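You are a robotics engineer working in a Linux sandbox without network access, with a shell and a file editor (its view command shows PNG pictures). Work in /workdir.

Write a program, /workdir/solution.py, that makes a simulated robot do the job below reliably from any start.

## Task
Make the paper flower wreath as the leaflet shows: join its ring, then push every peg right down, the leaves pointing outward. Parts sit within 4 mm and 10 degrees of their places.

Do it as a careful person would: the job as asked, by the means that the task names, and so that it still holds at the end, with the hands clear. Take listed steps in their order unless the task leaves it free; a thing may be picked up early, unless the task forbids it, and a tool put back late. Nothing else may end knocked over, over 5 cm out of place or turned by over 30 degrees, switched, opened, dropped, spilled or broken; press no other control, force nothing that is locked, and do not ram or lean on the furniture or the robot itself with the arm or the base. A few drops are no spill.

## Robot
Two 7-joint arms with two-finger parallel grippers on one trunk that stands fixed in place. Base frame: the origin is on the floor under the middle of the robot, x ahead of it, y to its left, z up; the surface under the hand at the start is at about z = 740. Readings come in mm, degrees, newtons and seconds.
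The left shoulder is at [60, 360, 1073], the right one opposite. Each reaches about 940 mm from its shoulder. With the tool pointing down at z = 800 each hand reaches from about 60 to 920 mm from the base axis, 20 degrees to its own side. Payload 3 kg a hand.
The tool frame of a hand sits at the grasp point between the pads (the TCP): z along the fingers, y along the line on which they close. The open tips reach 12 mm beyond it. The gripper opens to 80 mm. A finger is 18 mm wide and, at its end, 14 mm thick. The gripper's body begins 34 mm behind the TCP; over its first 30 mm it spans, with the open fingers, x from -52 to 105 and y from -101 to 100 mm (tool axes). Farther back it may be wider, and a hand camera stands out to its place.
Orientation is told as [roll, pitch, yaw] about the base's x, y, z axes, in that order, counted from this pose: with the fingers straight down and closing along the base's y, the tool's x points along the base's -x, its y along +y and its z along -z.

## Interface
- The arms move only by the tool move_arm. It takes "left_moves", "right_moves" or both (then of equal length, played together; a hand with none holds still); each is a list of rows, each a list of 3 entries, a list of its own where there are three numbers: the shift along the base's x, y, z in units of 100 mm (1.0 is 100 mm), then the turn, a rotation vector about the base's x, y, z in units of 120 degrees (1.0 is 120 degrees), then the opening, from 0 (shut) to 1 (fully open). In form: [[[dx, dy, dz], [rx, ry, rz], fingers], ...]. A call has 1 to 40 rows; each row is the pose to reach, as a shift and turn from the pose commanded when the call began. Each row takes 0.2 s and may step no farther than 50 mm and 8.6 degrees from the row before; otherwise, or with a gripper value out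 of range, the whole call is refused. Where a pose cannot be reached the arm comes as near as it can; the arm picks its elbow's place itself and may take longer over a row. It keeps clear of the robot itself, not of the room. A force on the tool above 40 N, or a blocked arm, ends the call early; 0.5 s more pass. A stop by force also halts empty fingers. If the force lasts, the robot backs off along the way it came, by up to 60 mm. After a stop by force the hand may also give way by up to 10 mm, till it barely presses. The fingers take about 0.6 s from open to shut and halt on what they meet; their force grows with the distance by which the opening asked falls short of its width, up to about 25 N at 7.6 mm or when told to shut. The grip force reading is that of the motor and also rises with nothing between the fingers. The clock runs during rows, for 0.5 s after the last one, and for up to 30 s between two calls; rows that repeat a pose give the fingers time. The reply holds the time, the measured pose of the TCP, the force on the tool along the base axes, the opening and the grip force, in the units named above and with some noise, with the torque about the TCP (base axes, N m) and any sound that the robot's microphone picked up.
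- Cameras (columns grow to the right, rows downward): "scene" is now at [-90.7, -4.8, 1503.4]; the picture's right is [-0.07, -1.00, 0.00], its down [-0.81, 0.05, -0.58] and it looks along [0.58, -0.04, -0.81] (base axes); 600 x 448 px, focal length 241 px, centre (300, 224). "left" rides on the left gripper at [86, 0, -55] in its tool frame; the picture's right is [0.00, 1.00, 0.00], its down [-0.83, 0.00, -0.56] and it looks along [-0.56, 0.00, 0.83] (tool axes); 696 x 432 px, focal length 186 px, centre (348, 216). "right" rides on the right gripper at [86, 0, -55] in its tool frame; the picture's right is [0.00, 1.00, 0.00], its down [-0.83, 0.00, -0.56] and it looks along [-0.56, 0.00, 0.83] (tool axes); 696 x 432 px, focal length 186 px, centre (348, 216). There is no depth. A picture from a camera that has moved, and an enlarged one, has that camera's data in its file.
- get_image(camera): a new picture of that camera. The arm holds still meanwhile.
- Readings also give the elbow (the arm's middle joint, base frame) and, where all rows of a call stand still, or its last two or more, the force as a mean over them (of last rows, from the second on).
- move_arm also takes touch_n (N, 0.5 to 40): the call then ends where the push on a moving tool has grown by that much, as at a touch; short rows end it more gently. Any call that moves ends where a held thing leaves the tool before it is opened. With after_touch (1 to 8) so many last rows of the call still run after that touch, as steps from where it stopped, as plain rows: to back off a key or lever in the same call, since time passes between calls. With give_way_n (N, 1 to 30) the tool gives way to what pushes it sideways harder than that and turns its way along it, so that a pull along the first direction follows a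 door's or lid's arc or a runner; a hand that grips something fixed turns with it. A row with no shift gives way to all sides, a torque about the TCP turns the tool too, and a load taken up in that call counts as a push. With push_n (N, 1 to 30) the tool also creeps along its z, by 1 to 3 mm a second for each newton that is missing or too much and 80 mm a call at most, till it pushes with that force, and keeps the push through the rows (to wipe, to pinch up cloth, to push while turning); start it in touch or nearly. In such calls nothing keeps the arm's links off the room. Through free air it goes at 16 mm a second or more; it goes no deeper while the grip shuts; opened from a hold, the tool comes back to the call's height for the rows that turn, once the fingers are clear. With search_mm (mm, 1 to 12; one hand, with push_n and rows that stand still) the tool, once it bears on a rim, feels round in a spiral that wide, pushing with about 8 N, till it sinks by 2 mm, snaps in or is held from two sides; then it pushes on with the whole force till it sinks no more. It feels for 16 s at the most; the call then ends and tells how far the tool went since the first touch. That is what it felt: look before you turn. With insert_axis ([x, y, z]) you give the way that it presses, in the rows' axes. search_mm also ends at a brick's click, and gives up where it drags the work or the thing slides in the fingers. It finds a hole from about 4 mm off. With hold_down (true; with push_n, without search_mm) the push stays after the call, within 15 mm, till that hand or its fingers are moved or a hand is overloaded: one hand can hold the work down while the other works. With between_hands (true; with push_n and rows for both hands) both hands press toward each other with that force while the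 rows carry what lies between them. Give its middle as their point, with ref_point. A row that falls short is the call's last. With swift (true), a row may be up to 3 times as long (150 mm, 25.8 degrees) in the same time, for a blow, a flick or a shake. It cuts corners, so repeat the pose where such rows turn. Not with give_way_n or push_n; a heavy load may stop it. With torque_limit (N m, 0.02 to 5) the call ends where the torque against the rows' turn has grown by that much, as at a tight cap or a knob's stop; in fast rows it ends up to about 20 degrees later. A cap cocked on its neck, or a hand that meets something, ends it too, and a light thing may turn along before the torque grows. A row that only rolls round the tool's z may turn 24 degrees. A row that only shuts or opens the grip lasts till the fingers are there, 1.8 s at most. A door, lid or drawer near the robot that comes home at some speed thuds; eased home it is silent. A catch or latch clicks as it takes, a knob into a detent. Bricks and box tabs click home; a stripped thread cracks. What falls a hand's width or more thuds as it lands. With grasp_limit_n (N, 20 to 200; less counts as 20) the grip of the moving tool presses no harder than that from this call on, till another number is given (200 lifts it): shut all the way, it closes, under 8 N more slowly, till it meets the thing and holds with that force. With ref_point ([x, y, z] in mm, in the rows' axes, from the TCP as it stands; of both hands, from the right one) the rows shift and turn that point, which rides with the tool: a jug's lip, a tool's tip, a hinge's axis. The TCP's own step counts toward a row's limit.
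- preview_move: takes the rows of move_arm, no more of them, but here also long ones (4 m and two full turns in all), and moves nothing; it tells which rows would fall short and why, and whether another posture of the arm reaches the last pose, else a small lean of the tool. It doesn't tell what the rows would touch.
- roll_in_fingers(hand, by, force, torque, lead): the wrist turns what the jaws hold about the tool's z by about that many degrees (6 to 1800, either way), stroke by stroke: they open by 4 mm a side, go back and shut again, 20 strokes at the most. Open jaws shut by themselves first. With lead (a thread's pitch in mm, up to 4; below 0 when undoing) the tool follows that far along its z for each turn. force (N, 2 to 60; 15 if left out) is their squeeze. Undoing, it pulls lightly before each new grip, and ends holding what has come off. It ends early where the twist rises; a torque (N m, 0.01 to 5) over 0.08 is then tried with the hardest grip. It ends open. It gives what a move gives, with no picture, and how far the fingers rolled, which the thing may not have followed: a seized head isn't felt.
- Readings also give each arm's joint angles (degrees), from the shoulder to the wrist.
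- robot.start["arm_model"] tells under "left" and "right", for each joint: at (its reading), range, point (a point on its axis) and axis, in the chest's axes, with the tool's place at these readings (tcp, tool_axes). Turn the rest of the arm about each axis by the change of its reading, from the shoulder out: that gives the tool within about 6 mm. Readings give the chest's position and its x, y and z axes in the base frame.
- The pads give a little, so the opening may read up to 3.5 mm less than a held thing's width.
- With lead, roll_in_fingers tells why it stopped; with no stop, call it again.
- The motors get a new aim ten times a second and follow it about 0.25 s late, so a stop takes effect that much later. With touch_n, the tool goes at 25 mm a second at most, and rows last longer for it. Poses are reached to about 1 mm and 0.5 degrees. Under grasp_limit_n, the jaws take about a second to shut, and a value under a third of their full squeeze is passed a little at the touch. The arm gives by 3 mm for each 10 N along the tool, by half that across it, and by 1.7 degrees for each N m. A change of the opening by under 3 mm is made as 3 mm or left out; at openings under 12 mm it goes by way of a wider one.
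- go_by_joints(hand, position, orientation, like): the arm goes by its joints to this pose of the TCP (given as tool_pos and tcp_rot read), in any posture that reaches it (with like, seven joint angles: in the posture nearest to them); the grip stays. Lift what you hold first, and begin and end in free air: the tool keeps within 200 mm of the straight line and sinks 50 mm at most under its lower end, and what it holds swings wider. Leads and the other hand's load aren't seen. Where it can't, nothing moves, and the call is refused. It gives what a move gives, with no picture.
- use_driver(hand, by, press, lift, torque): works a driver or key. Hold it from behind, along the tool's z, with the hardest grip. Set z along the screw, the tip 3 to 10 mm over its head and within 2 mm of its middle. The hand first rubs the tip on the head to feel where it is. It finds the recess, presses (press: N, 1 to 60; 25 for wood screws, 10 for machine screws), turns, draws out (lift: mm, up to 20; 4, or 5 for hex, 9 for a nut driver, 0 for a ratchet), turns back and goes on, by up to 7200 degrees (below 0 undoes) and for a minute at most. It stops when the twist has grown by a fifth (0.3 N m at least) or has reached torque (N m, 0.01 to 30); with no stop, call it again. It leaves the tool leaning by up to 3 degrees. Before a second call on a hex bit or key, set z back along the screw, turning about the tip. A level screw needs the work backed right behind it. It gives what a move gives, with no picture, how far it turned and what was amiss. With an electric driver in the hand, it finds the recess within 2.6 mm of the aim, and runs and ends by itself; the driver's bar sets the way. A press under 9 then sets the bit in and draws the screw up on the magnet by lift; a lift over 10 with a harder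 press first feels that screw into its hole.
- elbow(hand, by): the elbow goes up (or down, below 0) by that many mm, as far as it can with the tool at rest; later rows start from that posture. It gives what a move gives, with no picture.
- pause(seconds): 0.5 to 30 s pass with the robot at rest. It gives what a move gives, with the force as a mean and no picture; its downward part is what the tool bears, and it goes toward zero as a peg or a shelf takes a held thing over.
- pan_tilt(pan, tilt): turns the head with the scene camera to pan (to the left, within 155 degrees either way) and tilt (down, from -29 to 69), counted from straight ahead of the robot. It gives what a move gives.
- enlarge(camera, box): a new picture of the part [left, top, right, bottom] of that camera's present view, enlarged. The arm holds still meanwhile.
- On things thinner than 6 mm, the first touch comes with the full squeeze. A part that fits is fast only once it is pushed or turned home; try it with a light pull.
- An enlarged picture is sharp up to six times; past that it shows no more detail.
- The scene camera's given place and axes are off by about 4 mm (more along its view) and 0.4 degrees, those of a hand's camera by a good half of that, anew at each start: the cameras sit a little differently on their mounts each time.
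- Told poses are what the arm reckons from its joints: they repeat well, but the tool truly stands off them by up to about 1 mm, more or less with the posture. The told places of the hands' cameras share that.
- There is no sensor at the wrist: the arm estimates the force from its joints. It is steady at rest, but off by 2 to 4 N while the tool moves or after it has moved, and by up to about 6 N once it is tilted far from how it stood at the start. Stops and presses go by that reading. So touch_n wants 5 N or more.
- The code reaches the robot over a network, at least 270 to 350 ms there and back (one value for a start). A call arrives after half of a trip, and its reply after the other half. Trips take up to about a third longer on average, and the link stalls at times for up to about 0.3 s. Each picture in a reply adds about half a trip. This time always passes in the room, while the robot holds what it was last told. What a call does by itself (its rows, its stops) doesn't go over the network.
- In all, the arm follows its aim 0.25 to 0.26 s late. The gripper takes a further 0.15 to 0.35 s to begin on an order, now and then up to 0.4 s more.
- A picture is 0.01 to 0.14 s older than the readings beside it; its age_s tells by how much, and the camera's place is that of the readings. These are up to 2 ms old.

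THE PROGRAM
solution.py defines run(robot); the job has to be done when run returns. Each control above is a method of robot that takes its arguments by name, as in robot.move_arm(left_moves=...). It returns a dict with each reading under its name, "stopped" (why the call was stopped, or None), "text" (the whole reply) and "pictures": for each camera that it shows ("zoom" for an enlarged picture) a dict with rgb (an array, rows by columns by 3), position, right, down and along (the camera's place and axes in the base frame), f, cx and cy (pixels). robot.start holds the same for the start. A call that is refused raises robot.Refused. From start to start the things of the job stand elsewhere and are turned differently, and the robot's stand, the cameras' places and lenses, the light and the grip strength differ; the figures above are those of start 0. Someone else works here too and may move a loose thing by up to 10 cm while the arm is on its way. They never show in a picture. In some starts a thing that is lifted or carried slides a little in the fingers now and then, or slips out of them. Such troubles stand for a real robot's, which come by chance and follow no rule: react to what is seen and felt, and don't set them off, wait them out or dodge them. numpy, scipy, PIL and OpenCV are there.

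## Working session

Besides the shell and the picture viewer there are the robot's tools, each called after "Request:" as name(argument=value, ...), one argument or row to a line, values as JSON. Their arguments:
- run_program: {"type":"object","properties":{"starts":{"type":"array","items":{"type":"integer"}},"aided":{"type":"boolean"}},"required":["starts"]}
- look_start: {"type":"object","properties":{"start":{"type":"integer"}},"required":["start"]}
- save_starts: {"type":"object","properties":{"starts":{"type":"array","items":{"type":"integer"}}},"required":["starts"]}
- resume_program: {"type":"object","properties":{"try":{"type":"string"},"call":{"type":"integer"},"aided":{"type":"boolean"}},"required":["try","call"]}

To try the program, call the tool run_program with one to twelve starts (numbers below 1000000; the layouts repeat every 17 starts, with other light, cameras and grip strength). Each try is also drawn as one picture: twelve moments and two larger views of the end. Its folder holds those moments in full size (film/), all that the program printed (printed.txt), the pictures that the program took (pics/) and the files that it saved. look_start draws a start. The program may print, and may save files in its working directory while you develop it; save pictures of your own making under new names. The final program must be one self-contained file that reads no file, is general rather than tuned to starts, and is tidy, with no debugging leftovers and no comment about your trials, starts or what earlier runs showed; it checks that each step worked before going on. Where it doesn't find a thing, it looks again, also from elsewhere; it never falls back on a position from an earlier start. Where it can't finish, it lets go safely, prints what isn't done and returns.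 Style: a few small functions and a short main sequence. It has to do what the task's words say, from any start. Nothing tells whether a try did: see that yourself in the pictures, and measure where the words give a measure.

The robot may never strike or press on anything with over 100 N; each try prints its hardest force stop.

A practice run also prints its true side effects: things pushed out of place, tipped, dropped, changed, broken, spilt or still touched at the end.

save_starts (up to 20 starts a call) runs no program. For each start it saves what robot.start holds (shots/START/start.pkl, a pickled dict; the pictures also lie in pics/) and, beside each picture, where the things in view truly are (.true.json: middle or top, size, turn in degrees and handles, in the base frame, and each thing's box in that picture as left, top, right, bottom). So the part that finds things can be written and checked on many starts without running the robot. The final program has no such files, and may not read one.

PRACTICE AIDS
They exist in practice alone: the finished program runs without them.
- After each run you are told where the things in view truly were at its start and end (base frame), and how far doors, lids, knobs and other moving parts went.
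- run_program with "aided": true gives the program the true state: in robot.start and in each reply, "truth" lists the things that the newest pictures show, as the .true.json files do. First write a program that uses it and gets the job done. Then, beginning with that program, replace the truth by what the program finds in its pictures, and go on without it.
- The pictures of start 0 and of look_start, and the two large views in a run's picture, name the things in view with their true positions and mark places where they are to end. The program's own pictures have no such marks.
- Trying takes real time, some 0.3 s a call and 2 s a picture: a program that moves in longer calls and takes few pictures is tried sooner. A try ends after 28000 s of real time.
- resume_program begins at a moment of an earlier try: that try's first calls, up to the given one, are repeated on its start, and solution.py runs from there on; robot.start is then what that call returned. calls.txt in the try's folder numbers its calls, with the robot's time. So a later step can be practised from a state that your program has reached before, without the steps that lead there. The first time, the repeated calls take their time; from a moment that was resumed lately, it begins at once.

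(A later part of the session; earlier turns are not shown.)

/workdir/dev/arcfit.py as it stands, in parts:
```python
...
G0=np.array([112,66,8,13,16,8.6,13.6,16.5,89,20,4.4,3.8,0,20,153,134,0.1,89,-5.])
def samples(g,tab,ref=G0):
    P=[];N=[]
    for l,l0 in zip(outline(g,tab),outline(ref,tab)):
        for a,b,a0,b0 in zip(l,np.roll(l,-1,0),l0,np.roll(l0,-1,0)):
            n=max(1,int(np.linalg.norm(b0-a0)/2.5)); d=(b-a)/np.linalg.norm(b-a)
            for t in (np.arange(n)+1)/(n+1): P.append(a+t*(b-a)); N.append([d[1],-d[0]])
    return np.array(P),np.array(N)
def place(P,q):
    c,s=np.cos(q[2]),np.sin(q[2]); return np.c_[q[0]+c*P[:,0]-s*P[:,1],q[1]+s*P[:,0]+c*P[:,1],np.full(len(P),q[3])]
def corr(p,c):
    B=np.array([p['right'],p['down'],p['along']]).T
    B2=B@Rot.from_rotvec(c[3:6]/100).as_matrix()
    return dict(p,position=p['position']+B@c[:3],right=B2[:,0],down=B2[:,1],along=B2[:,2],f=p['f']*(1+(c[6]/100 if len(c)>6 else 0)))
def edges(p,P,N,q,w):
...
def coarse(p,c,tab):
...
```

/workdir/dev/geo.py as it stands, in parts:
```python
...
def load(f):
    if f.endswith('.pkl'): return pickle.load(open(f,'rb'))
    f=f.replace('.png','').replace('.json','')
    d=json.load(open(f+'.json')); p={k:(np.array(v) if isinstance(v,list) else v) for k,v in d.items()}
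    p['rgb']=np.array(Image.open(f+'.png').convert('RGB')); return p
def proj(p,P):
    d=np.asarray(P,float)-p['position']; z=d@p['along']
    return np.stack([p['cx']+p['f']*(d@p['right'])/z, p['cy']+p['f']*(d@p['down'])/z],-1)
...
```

```bash
cd /workdir; ls; ls dev; cat dev/base.py; cat dev/geo.py; cat dev/mont.py
```

```text
dev
pics
runs
shots
solution.py
start0
arcfit.py
base.py
geo.py
mont.py
import numpy as np, pickle
from scipy.spatial.transform import Rotation as Rot
from PIL import Image
def E(*a): return Rot.from_euler('xyz',a,degrees=True)
class Bot:
    def __init__(s, robot):
        s.r = robot; s.st = robot.start; s.grip={'left':1.0,'right':1.0}; s.n=0
        s.cmd={h:s.pose(h) for h in ('left','right')}
    def pose(s, h):
        return np.array(s.st[h+'_tool_pos']), Rot.from_euler('xyz', s.st[h+'_tcp_rot'], degrees=True)
    def go(s, h, pos=None, rot=None, grip=None, step=40, hold=1, **kw):
        p0, R0 = s.cmd[h]
        if pos is None: pos=p0
        R1 = R0 if rot is None else (rot if isinstance(rot, Rot) else Rot.from_euler('xyz', rot, degrees=True))
        if grip is not None: s.grip[h]=grip
        d = np.array(pos) - p0
        rv = (R1*R0.inv()).as_rotvec(degrees=True)
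        n = int(max(1, np.ceil(np.linalg.norm(d)/step), np.ceil(np.linalg.norm(rv)/8)))
        n = min(n,40-hold)
        rows = [[list(d*(i+1)/n/100), list(rv*(i+1)/n/120), s.grip[h]] for i in range(n)]
        rows+=[rows[-1]]*hold
        s.st = s.r.move_arm(**{h+'_moves': rows}, **kw)
        s.cmd[h]=(np.array(pos,float),R1) if not s.st['stopped'] else s.pose(h)
        s.rep(h,pos,R1)
        return s.st
    def rep(s,h,pos=None,R1=None):
        if pos is None: pos,R1=s.cmd[h]
        p,R=s.pose(h)
        print(h, 't',s.st['t'], np.round(pos,1), 'err', np.round(p-pos,1), np.round((R*R1.inv()).as_rotvec(degrees=True),1), 'F', s.st[h+'_contact_force'], 'gap', s.st[h+'_finger_gap'], s.st[h+'_gripper_force'], s.st['stopped'] or '', [l for l in s.st['text'].split('\n') if not l.startswith(('left_','right_','t:','chest','head','left joints','right joints'))] or '')
    def pic(s, cam, name=None):
        r = s.r.get_image(camera=cam); p = r['pictures'][cam]; p['truth']=r.get('truth'); p['st']={k:v for k,v in s.st.items() if k not in('pictures','truth')}; s.last=p
        if name: s.save(p, name)
        return p
    def save(s,p,name):
        pickle.dump(p, open(name+'.pkl','wb')); Image.fromarray(p['rgb']).save(name+'.png')
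    def zoom(s, cam, P, rad, name=None):
        p = s.last
        d = np.array(P)-p['position']; z = d@p['along']
        u = p['cx']+p['f']*(d@p['right'])/z; v = p['cy']+p['f']*(d@p['down'])/z
        H,W = p['rgb'].shape[:2]
        hh = min(max(p['f']*rad/z, H/12),H/2); ww = hh*W/H
        u = np.clip(u, ww, W-ww); v=np.clip(v,hh,H-hh)
        r = s.r.enlarge(camera=cam, box=[int(u-ww),int(v-hh),int(u+ww),int(v+hh)])
        q = r['pictures']['zoom']; q['truth']=r.get('truth'); q['st']=p['st']
        if name: s.save(q,name)
        return q
import numpy as np, cv2, pickle, json
from PIL import Image
def load(f):
    if f.endswith('.pkl'): return pickle.load(open(f,'rb'))
    f=f.replace('.png','').replace('.json','')
    d=json.load(open(f+'.json')); p={k:(np.array(v) if isinstance(v,list) else v) for k,v in d.items()}
    p['rgb']=np.array(Image.open(f+'.png').convert('RGB')); return p
def proj(p,P):
    d=np.asarray(P,float)-p['position']; z=d@p['along']
    return np.stack([p['cx']+p['f']*(d@p['right'])/z, p['cy']+p['f']*(d@p['down'])/z],-1)
def ray(p,uv):
    uv=np.asarray(uv,float)
    return p['along']+((uv[...,0]-p['cx'])/p['f'])[...,None]*p['right']+((uv[...,1]-p['cy'])/p['f'])[...,None]*p['down']
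def onz(p,uv,z):
    r=ray(p,uv); return p['position']+r*((z-p['position'][2])/r[...,2])[...,None]
def rect(p,x0,x1,y0,y1,z,res):
    xs=np.arange(x1,x0,-res); ys=np.arange(y1,y0,-res)
    X,Y=np.meshgrid(xs,ys,indexing='ij'); uv=proj(p,np.stack([X,Y,np.full_like(X,z)],-1)).astype(np.float32)
    return cv2.remap(p['rgb'],uv[...,0]-0.5,uv[...,1]-0.5,cv2.INTER_CUBIC)
import sys
from PIL import Image, ImageDraw
def mont(out, files, cols=2, w=None, rot=False):
    ims=[Image.open(f).convert('RGB') for f in files]
    if rot: ims=[i.rotate(180) for i in ims]
    if w: ims=[i.resize((w,int(i.height*w/i.width)),Image.LANCZOS) for i in ims]
    W=max(i.width for i in ims); H=max(i.height for i in ims)
    rows=(len(ims)+cols-1)//cols
    M=Image.new('RGB',(W*cols,H*rows))
    for k,i in enumerate(ims):
        M.paste(i,((k%cols)*W,(k//cols)*H)); ImageDraw.Draw(M).text(((k%cols)*W+3,(k//cols)*H+3),files[k].split('/')[-1],fill=(255,255,0))
    M.save(out)
if __name__=='__main__':
    a=sys.argv[1:]; kw={}
    while a[0].startswith('-'):
        if a[0]=='-r': kw['rot']=True; a=a[1:]
        elif a[0]=='-c': kw['cols']=int(a[1]); a=a[2:]
        elif a[0]=='-w': kw['w']=int(a[1]); a=a[2:]
    mont(a[0],a[1:],**kw)
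```

```bash
cd /workdir; cat dev/arcfit.py; cat /tmp/t.py; cat solution.py | tail -30; ls runs/007_start0 runs/007_start0/*; nproc; free -g
```

```text
import numpy as np, cv2
from scipy.spatial.transform import Rotation as Rot
from scipy.optimize import least_squares
from scipy.ndimage import map_coordinates, gaussian_filter1d
from geo import *
def pol(r,a): return np.array([r*np.cos(np.radians(a)), r*np.sin(np.radians(a))])
def outline(g,tab):
    Ro,Ri,nk,tp,L,mo,ba,D,rh,ah,hr,sq,sd,tw,tl,tr,gap,cm,o=g
    def end(a,r,t): return pol(r,a+o)+pol(t,a+o+90)
    sh=lambda r,t:o+np.degrees(np.arcsin(t/r))
    out=[pol(Ro,a) for a in np.linspace(-45+sh(Ro,gap),45+sh(Ro,-gap),9)]; inn=[pol(Ri,a) for a in np.linspace(45+sh(Ri,-gap),-45+sh(Ri,gap),7)]
    if tab:
        f=lambda y:[np.interp(y,[o[1] for o in out],[o[0] for o in out]),y]
        out=[o_ for o_ in out if o_[1]<-21]+[f(-tw),[tl-8,-tw],[tl,-tw+8],[tl,tw-8],[tl-8,tw],f(tw)]+[o_ for o_ in out if o_[1]>21]
    loop=out+[end(45,cm+nk,-gap),end(45,cm+tp,L),end(45,cm-tp,L),end(45,cm-nk,-gap)]+inn+[end(-45,cm-mo,gap),end(-45,cm-ba,D),end(-45,cm+ba,D),end(-45,cm+mo,gap)]
    loops=[loop]
    for a in(-ah,ah): loops.append([pol(rh,a)+pol(hr,-b) for b in range(0,360,30)])
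    loops.append([pol(rh+i*sq,45)+pol(sd+j*sq,135) for i,j in((1,1),(1,-1),(-1,-1),(-1,1))])
    if tab: loops.append([[tr+i*sq,j*sq] for i,j in((1,1),(1,-1),(-1,-1),(-1,1))])
    return [np.array(l,float) for l in loops]
G0=np.array([112,66,8,13,16,8.6,13.6,16.5,89,20,4.4,3.8,0,20,153,134,0.1,89,-5.])
def samples(g,tab,ref=G0):
    P=[];N=[]
    for l,l0 in zip(outline(g,tab),outline(ref,tab)):
        for a,b,a0,b0 in zip(l,np.roll(l,-1,0),l0,np.roll(l0,-1,0)):
            n=max(1,int(np.linalg.norm(b0-a0)/2.5)); d=(b-a)/np.linalg.norm(b-a)
            for t in (np.arange(n)+1)/(n+1): P.append(a+t*(b-a)); N.append([d[1],-d[0]])
    return np.array(P),np.array(N)
def place(P,q):
    c,s=np.cos(q[2]),np.sin(q[2]); return np.c_[q[0]+c*P[:,0]-s*P[:,1],q[1]+s*P[:,0]+c*P[:,1],np.full(len(P),q[3])]
def corr(p,c):
    B=np.array([p['right'],p['down'],p['along']]).T
    B2=B@Rot.from_rotvec(c[3:6]/100).as_matrix()
    return dict(p,position=p['position']+B@c[:3],right=B2[:,0],down=B2[:,1],along=B2[:,2],f=p['f']*(1+(c[6]/100 if len(c)>6 else 0)))
def edges(p,P,N,q,w):
    a=proj(p,place(P,q)); b=proj(p,place(P+N*0.1,q)); t=proj(p,place(P+N[:,::-1]*[0.1,-0.1],q))-a
    n=t[:,::-1]*[1,-1]; n/=np.linalg.norm(n,axis=1)[:,None]; sc=((b-a)*n).sum(1); n*=np.sign(sc)[:,None]; sc=abs(sc)*10
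    W=max(4,w*np.median(sc)); s=np.arange(-W,W+.01,0.25)
    if 'ch' not in p: im=p['rgb'].astype(np.float32); p['ch']=cv2.GaussianBlur(im[...,1]+0.5*im[...,0]-im[...,2],(0,0),1.0)
    uv=a[:,None]+n[:,None]*s[None,:,None]
    pr=map_coordinates(p['ch'],[uv[...,1]-.5,uv[...,0]-.5],order=1,cval=np.nan)
    g=-gaussian_filter1d(pr,3,axis=1,order=1)*4; ok=~np.isnan(g).any(1); g=np.nan_to_num(g)
    k=g.argmax(1); i=np.arange(len(k)); ok&=(k>0)&(k<len(s)-1)&(g[i,k]>3)
    k=np.clip(k,1,len(s)-2); d=(g[i,k-1]-g[i,k+1])/(2*(g[i,k-1]-2*g[i,k]+g[i,k+1])-1e-9)*0.25
    return ok,a+n*(s[k]+d)[:,None],n/sc[:,None]
def coarse(p,c,tab):
    res=1.5; im=rect(p,c[0]-130,c[0]+130,c[1]-160,c[1]+160,767,res).astype(np.float32)
    m=((im[...,1]-im[...,2])>0.35*im[...,1])&(im[...,1]>0.6*np.percentile(im[...,1],95)); m=m.astype(np.float32)
    best=None
    for a in np.radians(np.arange(-16,17,2)):
        T=np.zeros((100,140),np.float32); L=place(outline(G0,tab)[0],[0,0,a,0])
        cv2.fillPoly(T,[np.round(np.c_[70-L[:,1]/res,110-L[:,0]/res]).astype(np.int32)],1)
        r=cv2.matchTemplate(m,T,cv2.TM_CCOEFF_NORMED); _,v,_,(u,w)=cv2.minMaxLoc(r)
        if best is None or v>best[0]: best=(v,np.array([c[0]+130-(w+110)*res,c[1]+160-(u+70)*res,a,767]))
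    return best[1]
import sys; sys.path.insert(0,'/workdir/dev')
from arcfit import *
np.set_printoptions(precision=2,suppress=True,linewidth=170)
for st in (0,6,7,8):
  for h in ('right','left'):
    V=[load(f'runs/006_start{st}/cal_{h}{k}.pkl') for k in range(6)]
    c0=V[1]['position']+V[2]['position']; q=coarse(V[0],c0/2,True)
    x=np.r_[q,np.zeros(7),G0,np.zeros(18)]
    for w in (6,3,1.5,1,1):
        P,N=samples(x[11:30],True)
        def cam(x,k): p=corr(V[k],x[4:11]); p['position']=p['position']+x[30+3*k:33+3*k]; return p
        obs=[edges(cam(x,k),P,N,x[:4],w) for k in range(6)]
        def res(x):
            P,N=samples(x[11:30],True); r=[((proj(cam(x,k),place(P,x[:4]))-e)*n).sum(1)[ok] for k,(ok,e,n) in enumerate(obs)]
            return np.concatenate(r+[(x[11:30]-G0)*(0.02 if w<2 else 3),x[4:10]*0.02,x[10:11]*0.02,x[30:]*0.5])
        s=least_squares(res,x,loss='soft_l1',f_scale=0.1); x=s.x
    print(st,h,'n',[int(o[0].sum()) for o in obs],'med',np.median(abs(s.fun)).round(3),'q',x[:4],'cam',x[4:11]); print('   g',x[11:30]); print('   off',abs(x[30:]).max().round(2), np.degrees(x[2]).round(2))
    def rep(s,h,pos=None,R1=None):
        if pos is None: pos,R1=s.cmd[h]
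        p,R=s.pose(h)
        print(h, 't',s.st['t'], np.round(pos,1), 'err', np.round(p-pos,1), np.round((R*R1.inv()).as_rotvec(degrees=True),1), 'F', s.st[h+'_contact_force'], 'gap', s.st[h+'_finger_gap'], s.st[h+'_gripper_force'], s.st['stopped'] or '', [l for l in s.st['text'].split('\n') if not l.startswith(('left_','right_','t:','chest','head','left joints','right joints'))] or '')
    def pic(s, cam, name=None):
        r = s.r.get_image(camera=cam); p = r['pictures'][cam]; p['truth']=r.get('truth'); p['st']={k:v for k,v in s.st.items() if k not in('pictures','truth')}; s.last=p
        if name: s.save(p, name)
        return p
    def save(s,p,name):
        pickle.dump(p, open(name+'.pkl','wb')); Image.fromarray(p['rgb']).save(name+'.png')
    def zoom(s, cam, P, rad, name=None):
        p = s.last
        d = np.array(P)-p['position']; z = d@p['along']
        u = p['cx']+p['f']*(d@p['right'])/z; v = p['cy']+p['f']*(d@p['down'])/z
        H,W = p['rgb'].shape[:2]
        hh = min(max(p['f']*rad/z, H/12),H/2); ww = hh*W/H
        u = np.clip(u, ww, W-ww); v=np.clip(v,hh,H-hh)
        r = s.r.enlarge(camera=cam, box=[int(u-ww),int(v-hh),int(u+ww),int(v+hh)])
        q = r['pictures']['zoom']; q['truth']=r.get('truth'); q['st']=p['st']
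        if name: s.save(q,name)
        return q
def run(robot):
    b = Bot(robot); b.rep=lambda *a:None
    b.go('left', [380, 360, 1220]); b.go('right', [380, -330, 1220])
    b.st=robot.pan_tilt(pan=0,tilt=50)
    b.pic('scene','sc'); b.zoom('scene',[560,300,750],250,'sc_l'); b.zoom('scene',[560,-200,750],250,'sc_r');  b.zoom('scene',[600,50,750],380,'sc_m')
    if robot.start['left_tool_pos'][0]==505.7:
        for rows in ([[[3,0,-3],[0,0,0],1]], [[[3,0,-3],[0,0,0],1],[[8,0,-3],[0,0,0],1]], [[[1,0,-3],[0,0,-1.2],1]]):
            r=robot.preview_move(right_moves=rows); print({k:v for k,v in r.items() if k!='truth'})
        print(b.st['text'])
runs/007_start0/calls.txt
runs/007_start0/film.png
runs/007_start0/printed.txt
runs/007_start0/sc.pkl
runs/007_start0/sc.png
runs/007_start0/sc_l.pkl
runs/007_start0/sc_l.png
runs/007_start0/sc_m.pkl
runs/007_start0/sc_m.png
runs/007_start0/sc_r.pkl
runs/007_start0/sc_r.png
runs/007_start0/solution.py

runs/007_start0:
calls.txt
film
film.png
pics
printed.txt
sc.pkl
sc.png
sc_l.pkl
sc_l.png
sc_m.pkl
sc_m.png
sc_r.pkl
sc_r.png
solution.py

runs/007_start0/film:
00_0s.png
01_0s.png
02_6s.png
03_6s.png
04_6s.png
05_6s.png
06_7s.png
07_7s.png
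08_7s.png
09_7s.png
10_10s.png
11_10s.png

runs/007_start0/pics:
000_left.json
000_left.png
000_right.json
000_right.png
000_scene.json
000_scene.png
005_scene.json
005_scene.png
006_zoom.json
006_zoom.png
007_zoom.json
007_zoom.png
008_zoom.json
008_zoom.png
2
               total        used        free      shared  buff/cache   available
Mem:               3           0           3           0           0           3
Swap:              0           0           0
```

```bash
cd /workdir; python3 dev/mont.py -c 2 /tmp/a.png runs/007_start0/sc.png runs/007_start0/sc_m.png runs/007_start0/sc_l.png runs/007_start0/sc_r.png; python3 dev/mont.py -c 3 /tmp/b.png runs/007_start{1,2,3,4,5,6,7,8,9}/sc_m.png; python3 dev/mont.py -c 3 /tmp/c.png runs/007_start{10,11}/sc_m.png runs/008_start{12,13,14,15,16}/sc_m.png
```

```text
(no output)
```

View /tmp/a.png

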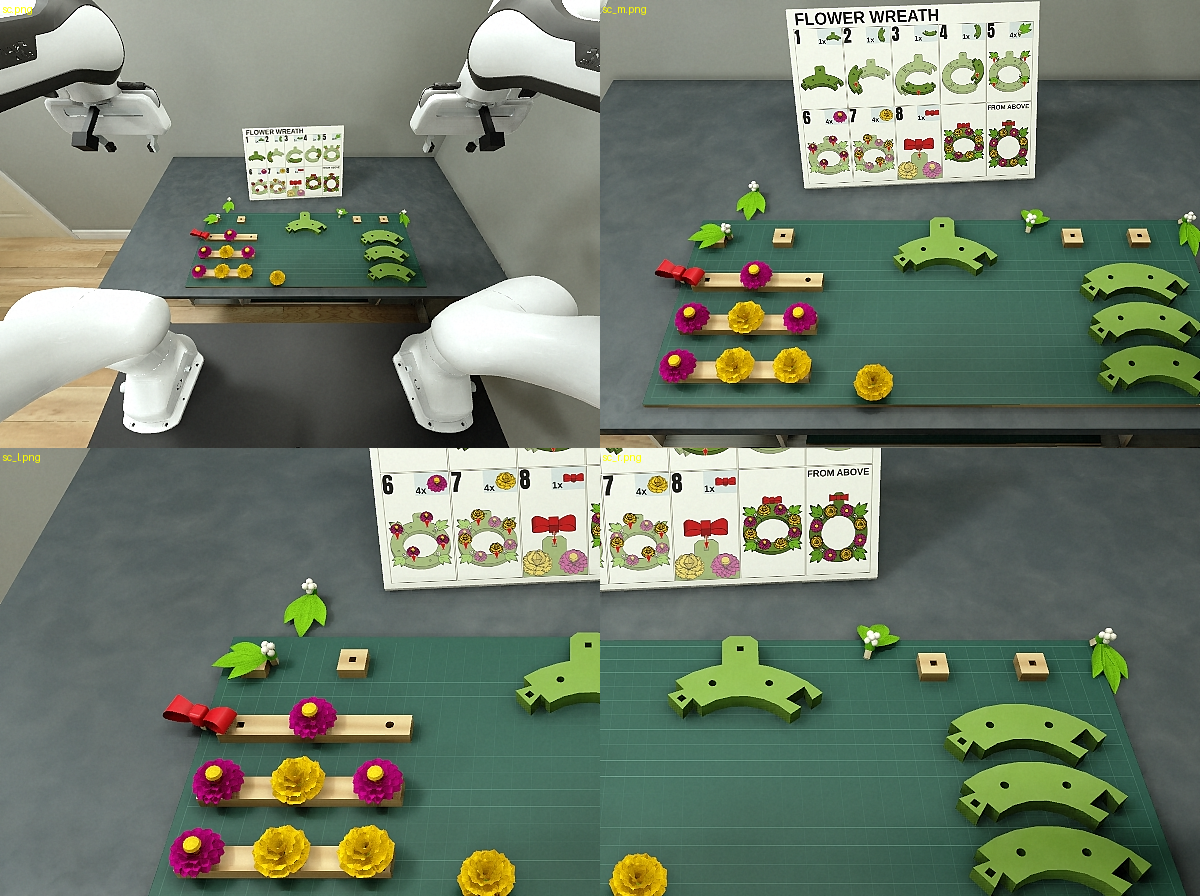

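View /tmp/b.png

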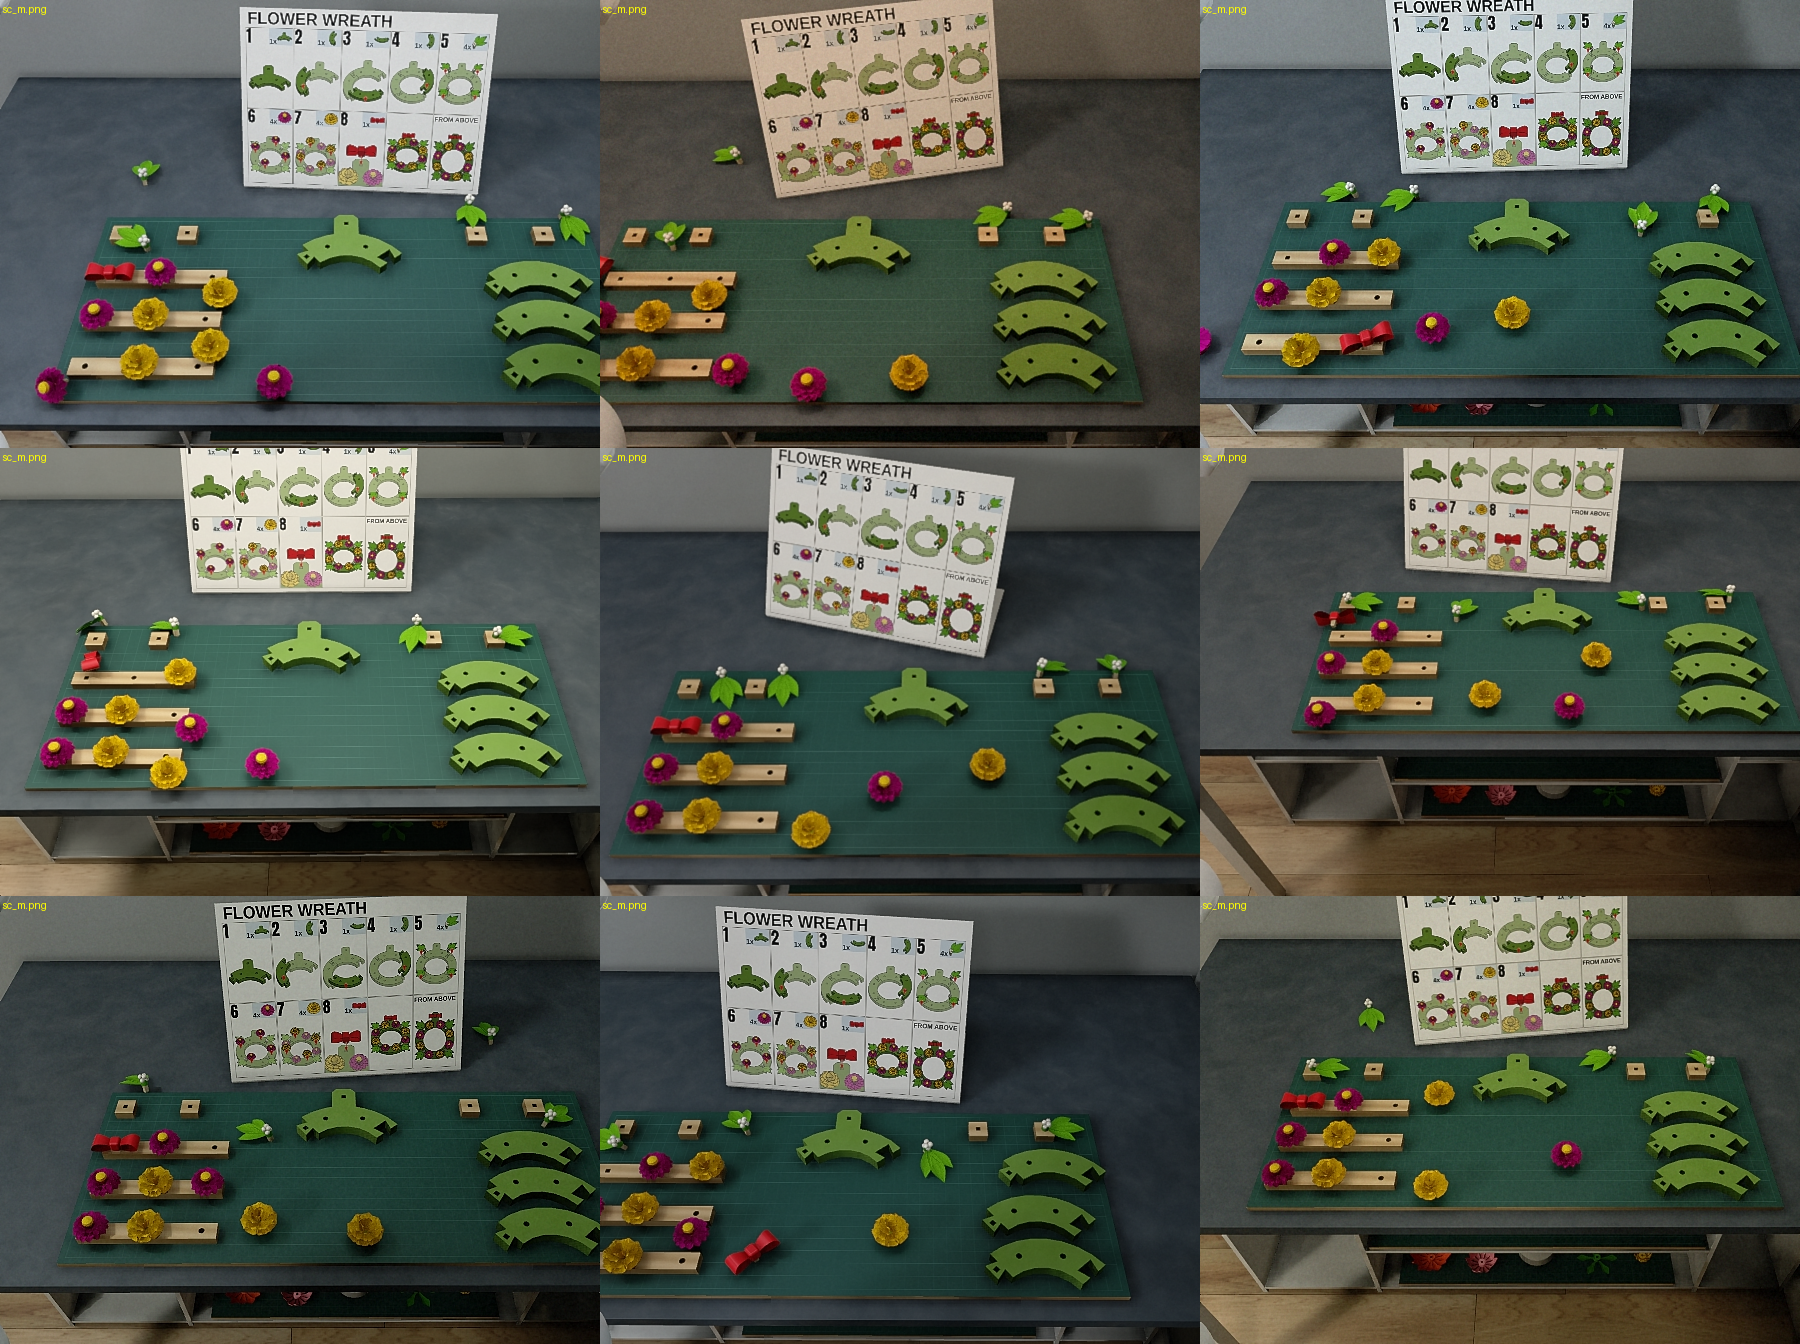

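View /tmp/c.png

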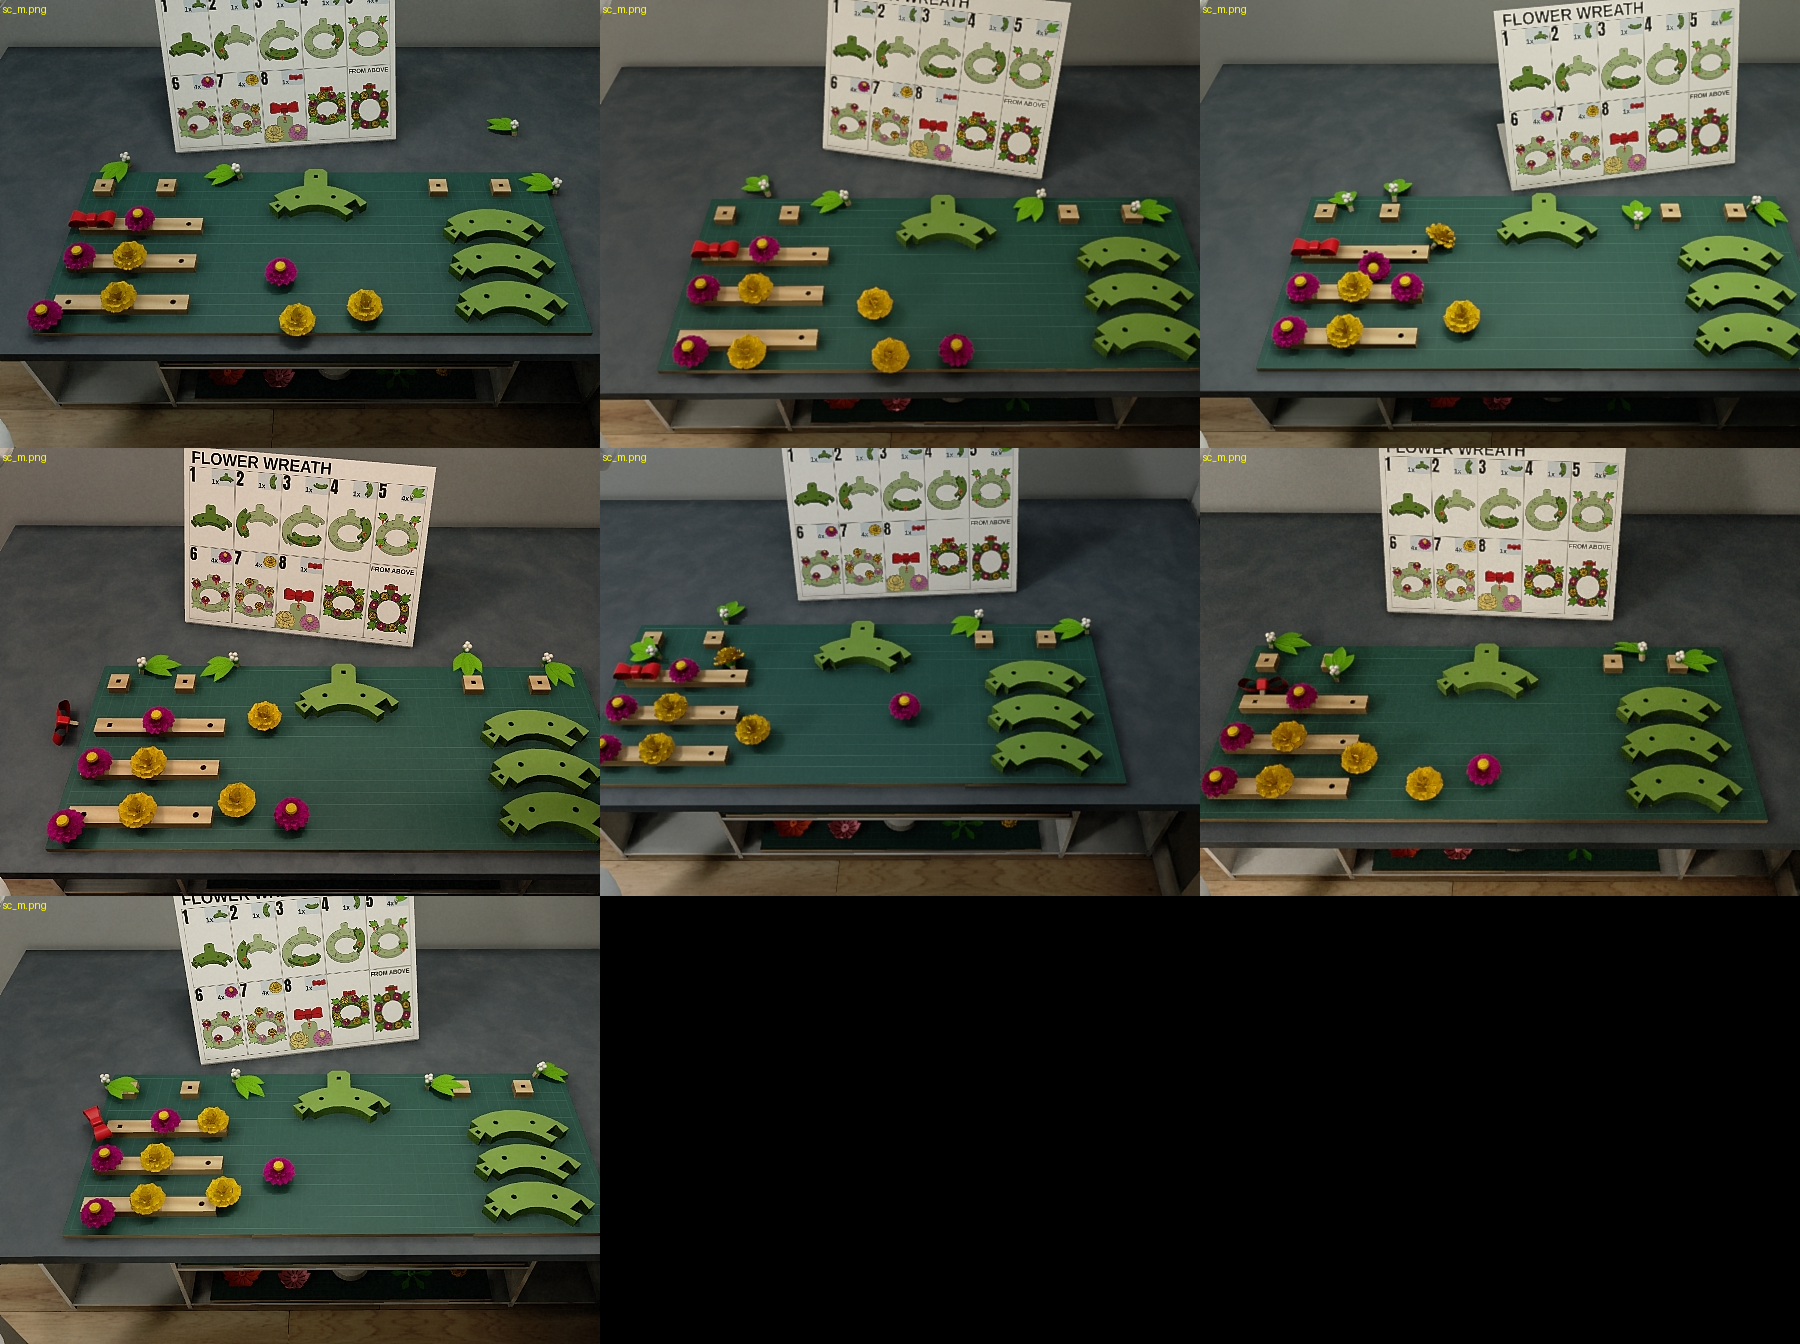

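```bash
cd /workdir
sed -i 's/^G0=.*/G0=np.array([112.4,66.4,7.5,13,17.9,8.0,13.67,18.55,89.4,20,4.5,3.85,0,20,153.2,134.2,0.0,89.4,-6.])/' dev/arcfit.py
cat > /tmp/t2.py <<'E'
import sys; sys.path.insert(0,'/workdir/dev')
from arcfit import *
np.set_printoptions(precision=2,suppress=True,linewidth=170)
P,N=samples(G0,True)
for st in (0,6,7,8):
  for h in ('right','left'):
    V=[load(f'runs/006_start{st}/cal_{h}{k}.pkl') for k in range(6)]
    c0=V[1]['position']+V[2]['position']; q=coarse(V[0],c0/2,True)
    x=np.r_[q,np.zeros(6)]
    for w in (6,3,1.5,1,1):
        obs=[edges(corr(V[k],x[4:10]),P,N,x[:4],w) for k in range(6)]
        def res(x):
            r=[((proj(corr(V[k],x[4:10]),place(P,x[:4]))-e)*n).sum(1)[ok] for k,(ok,e,n) in enumerate(obs)]
            return np.concatenate(r+[x[4:10]*0.02])
        s=least_squares(res,x,loss='soft_l1',f_scale=0.1); x=s.x
    out=[]
    for k in range(6):
        ok,e,n=obs[k]
        r=least_squares(lambda q:((proj(corr(V[k],x[4:10]),place(P,q))-e)*n).sum(1)[ok],x[:4],loss='soft_l1',f_scale=0.1).x
        out.append(np.r_[place(np.array([[89.,0]]),r)[0]-place(np.array([[89.,0]]),x[:4])[0],np.degrees(r[2]-x[2])])
    print(st,h,'med',np.median(abs(s.fun)).round(3),'q',x[:4],np.degrees(x[2]).round(2),'maxdev',abs(np.array(out)).max(0))
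E
python3 /tmp/t2.py; sed -n '/^def run/,$p' runs/006_start0/solution.py
```

```text
0 right med 0.119 q [456.08 -24.83  -0.   767.74] -0.21 maxdev [0.34 0.17 0.47 0.04]
0 left med 0.069 q [455.11 -24.28  -0.   766.61] -0.26 maxdev [0.12 0.19 0.26 0.07]
6 right med 0.171 q [654.94 -24.33  -0.   767.88] -0.06 maxdev [0.34 0.32 0.83 0.02]
6 left med 0.103 q [654.62 -24.94   0.   764.53] 0.06 maxdev [0.36 0.24 0.45 0.08]
7 right med 0.125 q [505.47 -25.44  -0.   768.4 ] -0.21 maxdev [0.2  0.1  0.59 0.05]
7 left med 0.148 q [506.29 -24.62   0.   766.43] 0.15 maxdev [0.3  0.13 0.42 0.05]
8 right med 0.136 q [455.34 124.39   0.   768.06] 0.01 maxdev [0.31 0.11 0.48 0.03]
8 left med 0.077 q [456.9  125.54   0.   766.89] 0.08 maxdev [0.32 0.13 0.37 0.02]
def run(robot):
    print('wall',time.time())
    b = Bot(robot)
    arcs=sorted(t['centre'] for t in robot.start['truth'] if t['name']=='wreath arc')
    H=np.array([arcs[0][0]+225,arcs[0][1]+320,767.])
    b.go('left', [400, 550, 1050]); b.go('right', [400, -550, 1050])
    b.pic('scene','sc'); b.zoom('scene',H+[-50,250,0],230,'sc_l'); b.zoom('scene',H+[-50,-250,0],230,'sc_r')
    for h,sg in (('right',1),('left',-1)):
        k=0
        for yaw,pitch,hgt,back in ((0,0,110,-60),(90*sg,0,90,-30),(-90*sg,0,90,-30),(0,0,70,10),(45*sg,20,150,-30),(0,-15,100,30)):
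            R=E(0,0,yaw)*E(0,pitch,0)
            b.go(h,H+[0,0,hgt]+E(0,0,yaw).apply([-back,0,0]),R)
            b.st=robot.pause(seconds=0.5); b.rep(h)
            b.pic(h); b.zoom(h,H,65,f'cal_{h}{k}'); k+=1
        if h=='right':
            P=H+[-80,0,110]; b.go(h,P,[0,0,0])
            for d in (0.3,0.3,0.3,-0.3,-0.3,-0.3,1,-1): P=P+[d,d,d]; b.go(h,P,hold=0)
            for i in range(3): b.st=robot.pause(seconds=0.5); b.rep(h)
        b.go(h,[400,-550*sg,1050],[0,0,0])
    print('wall',time.time())
```

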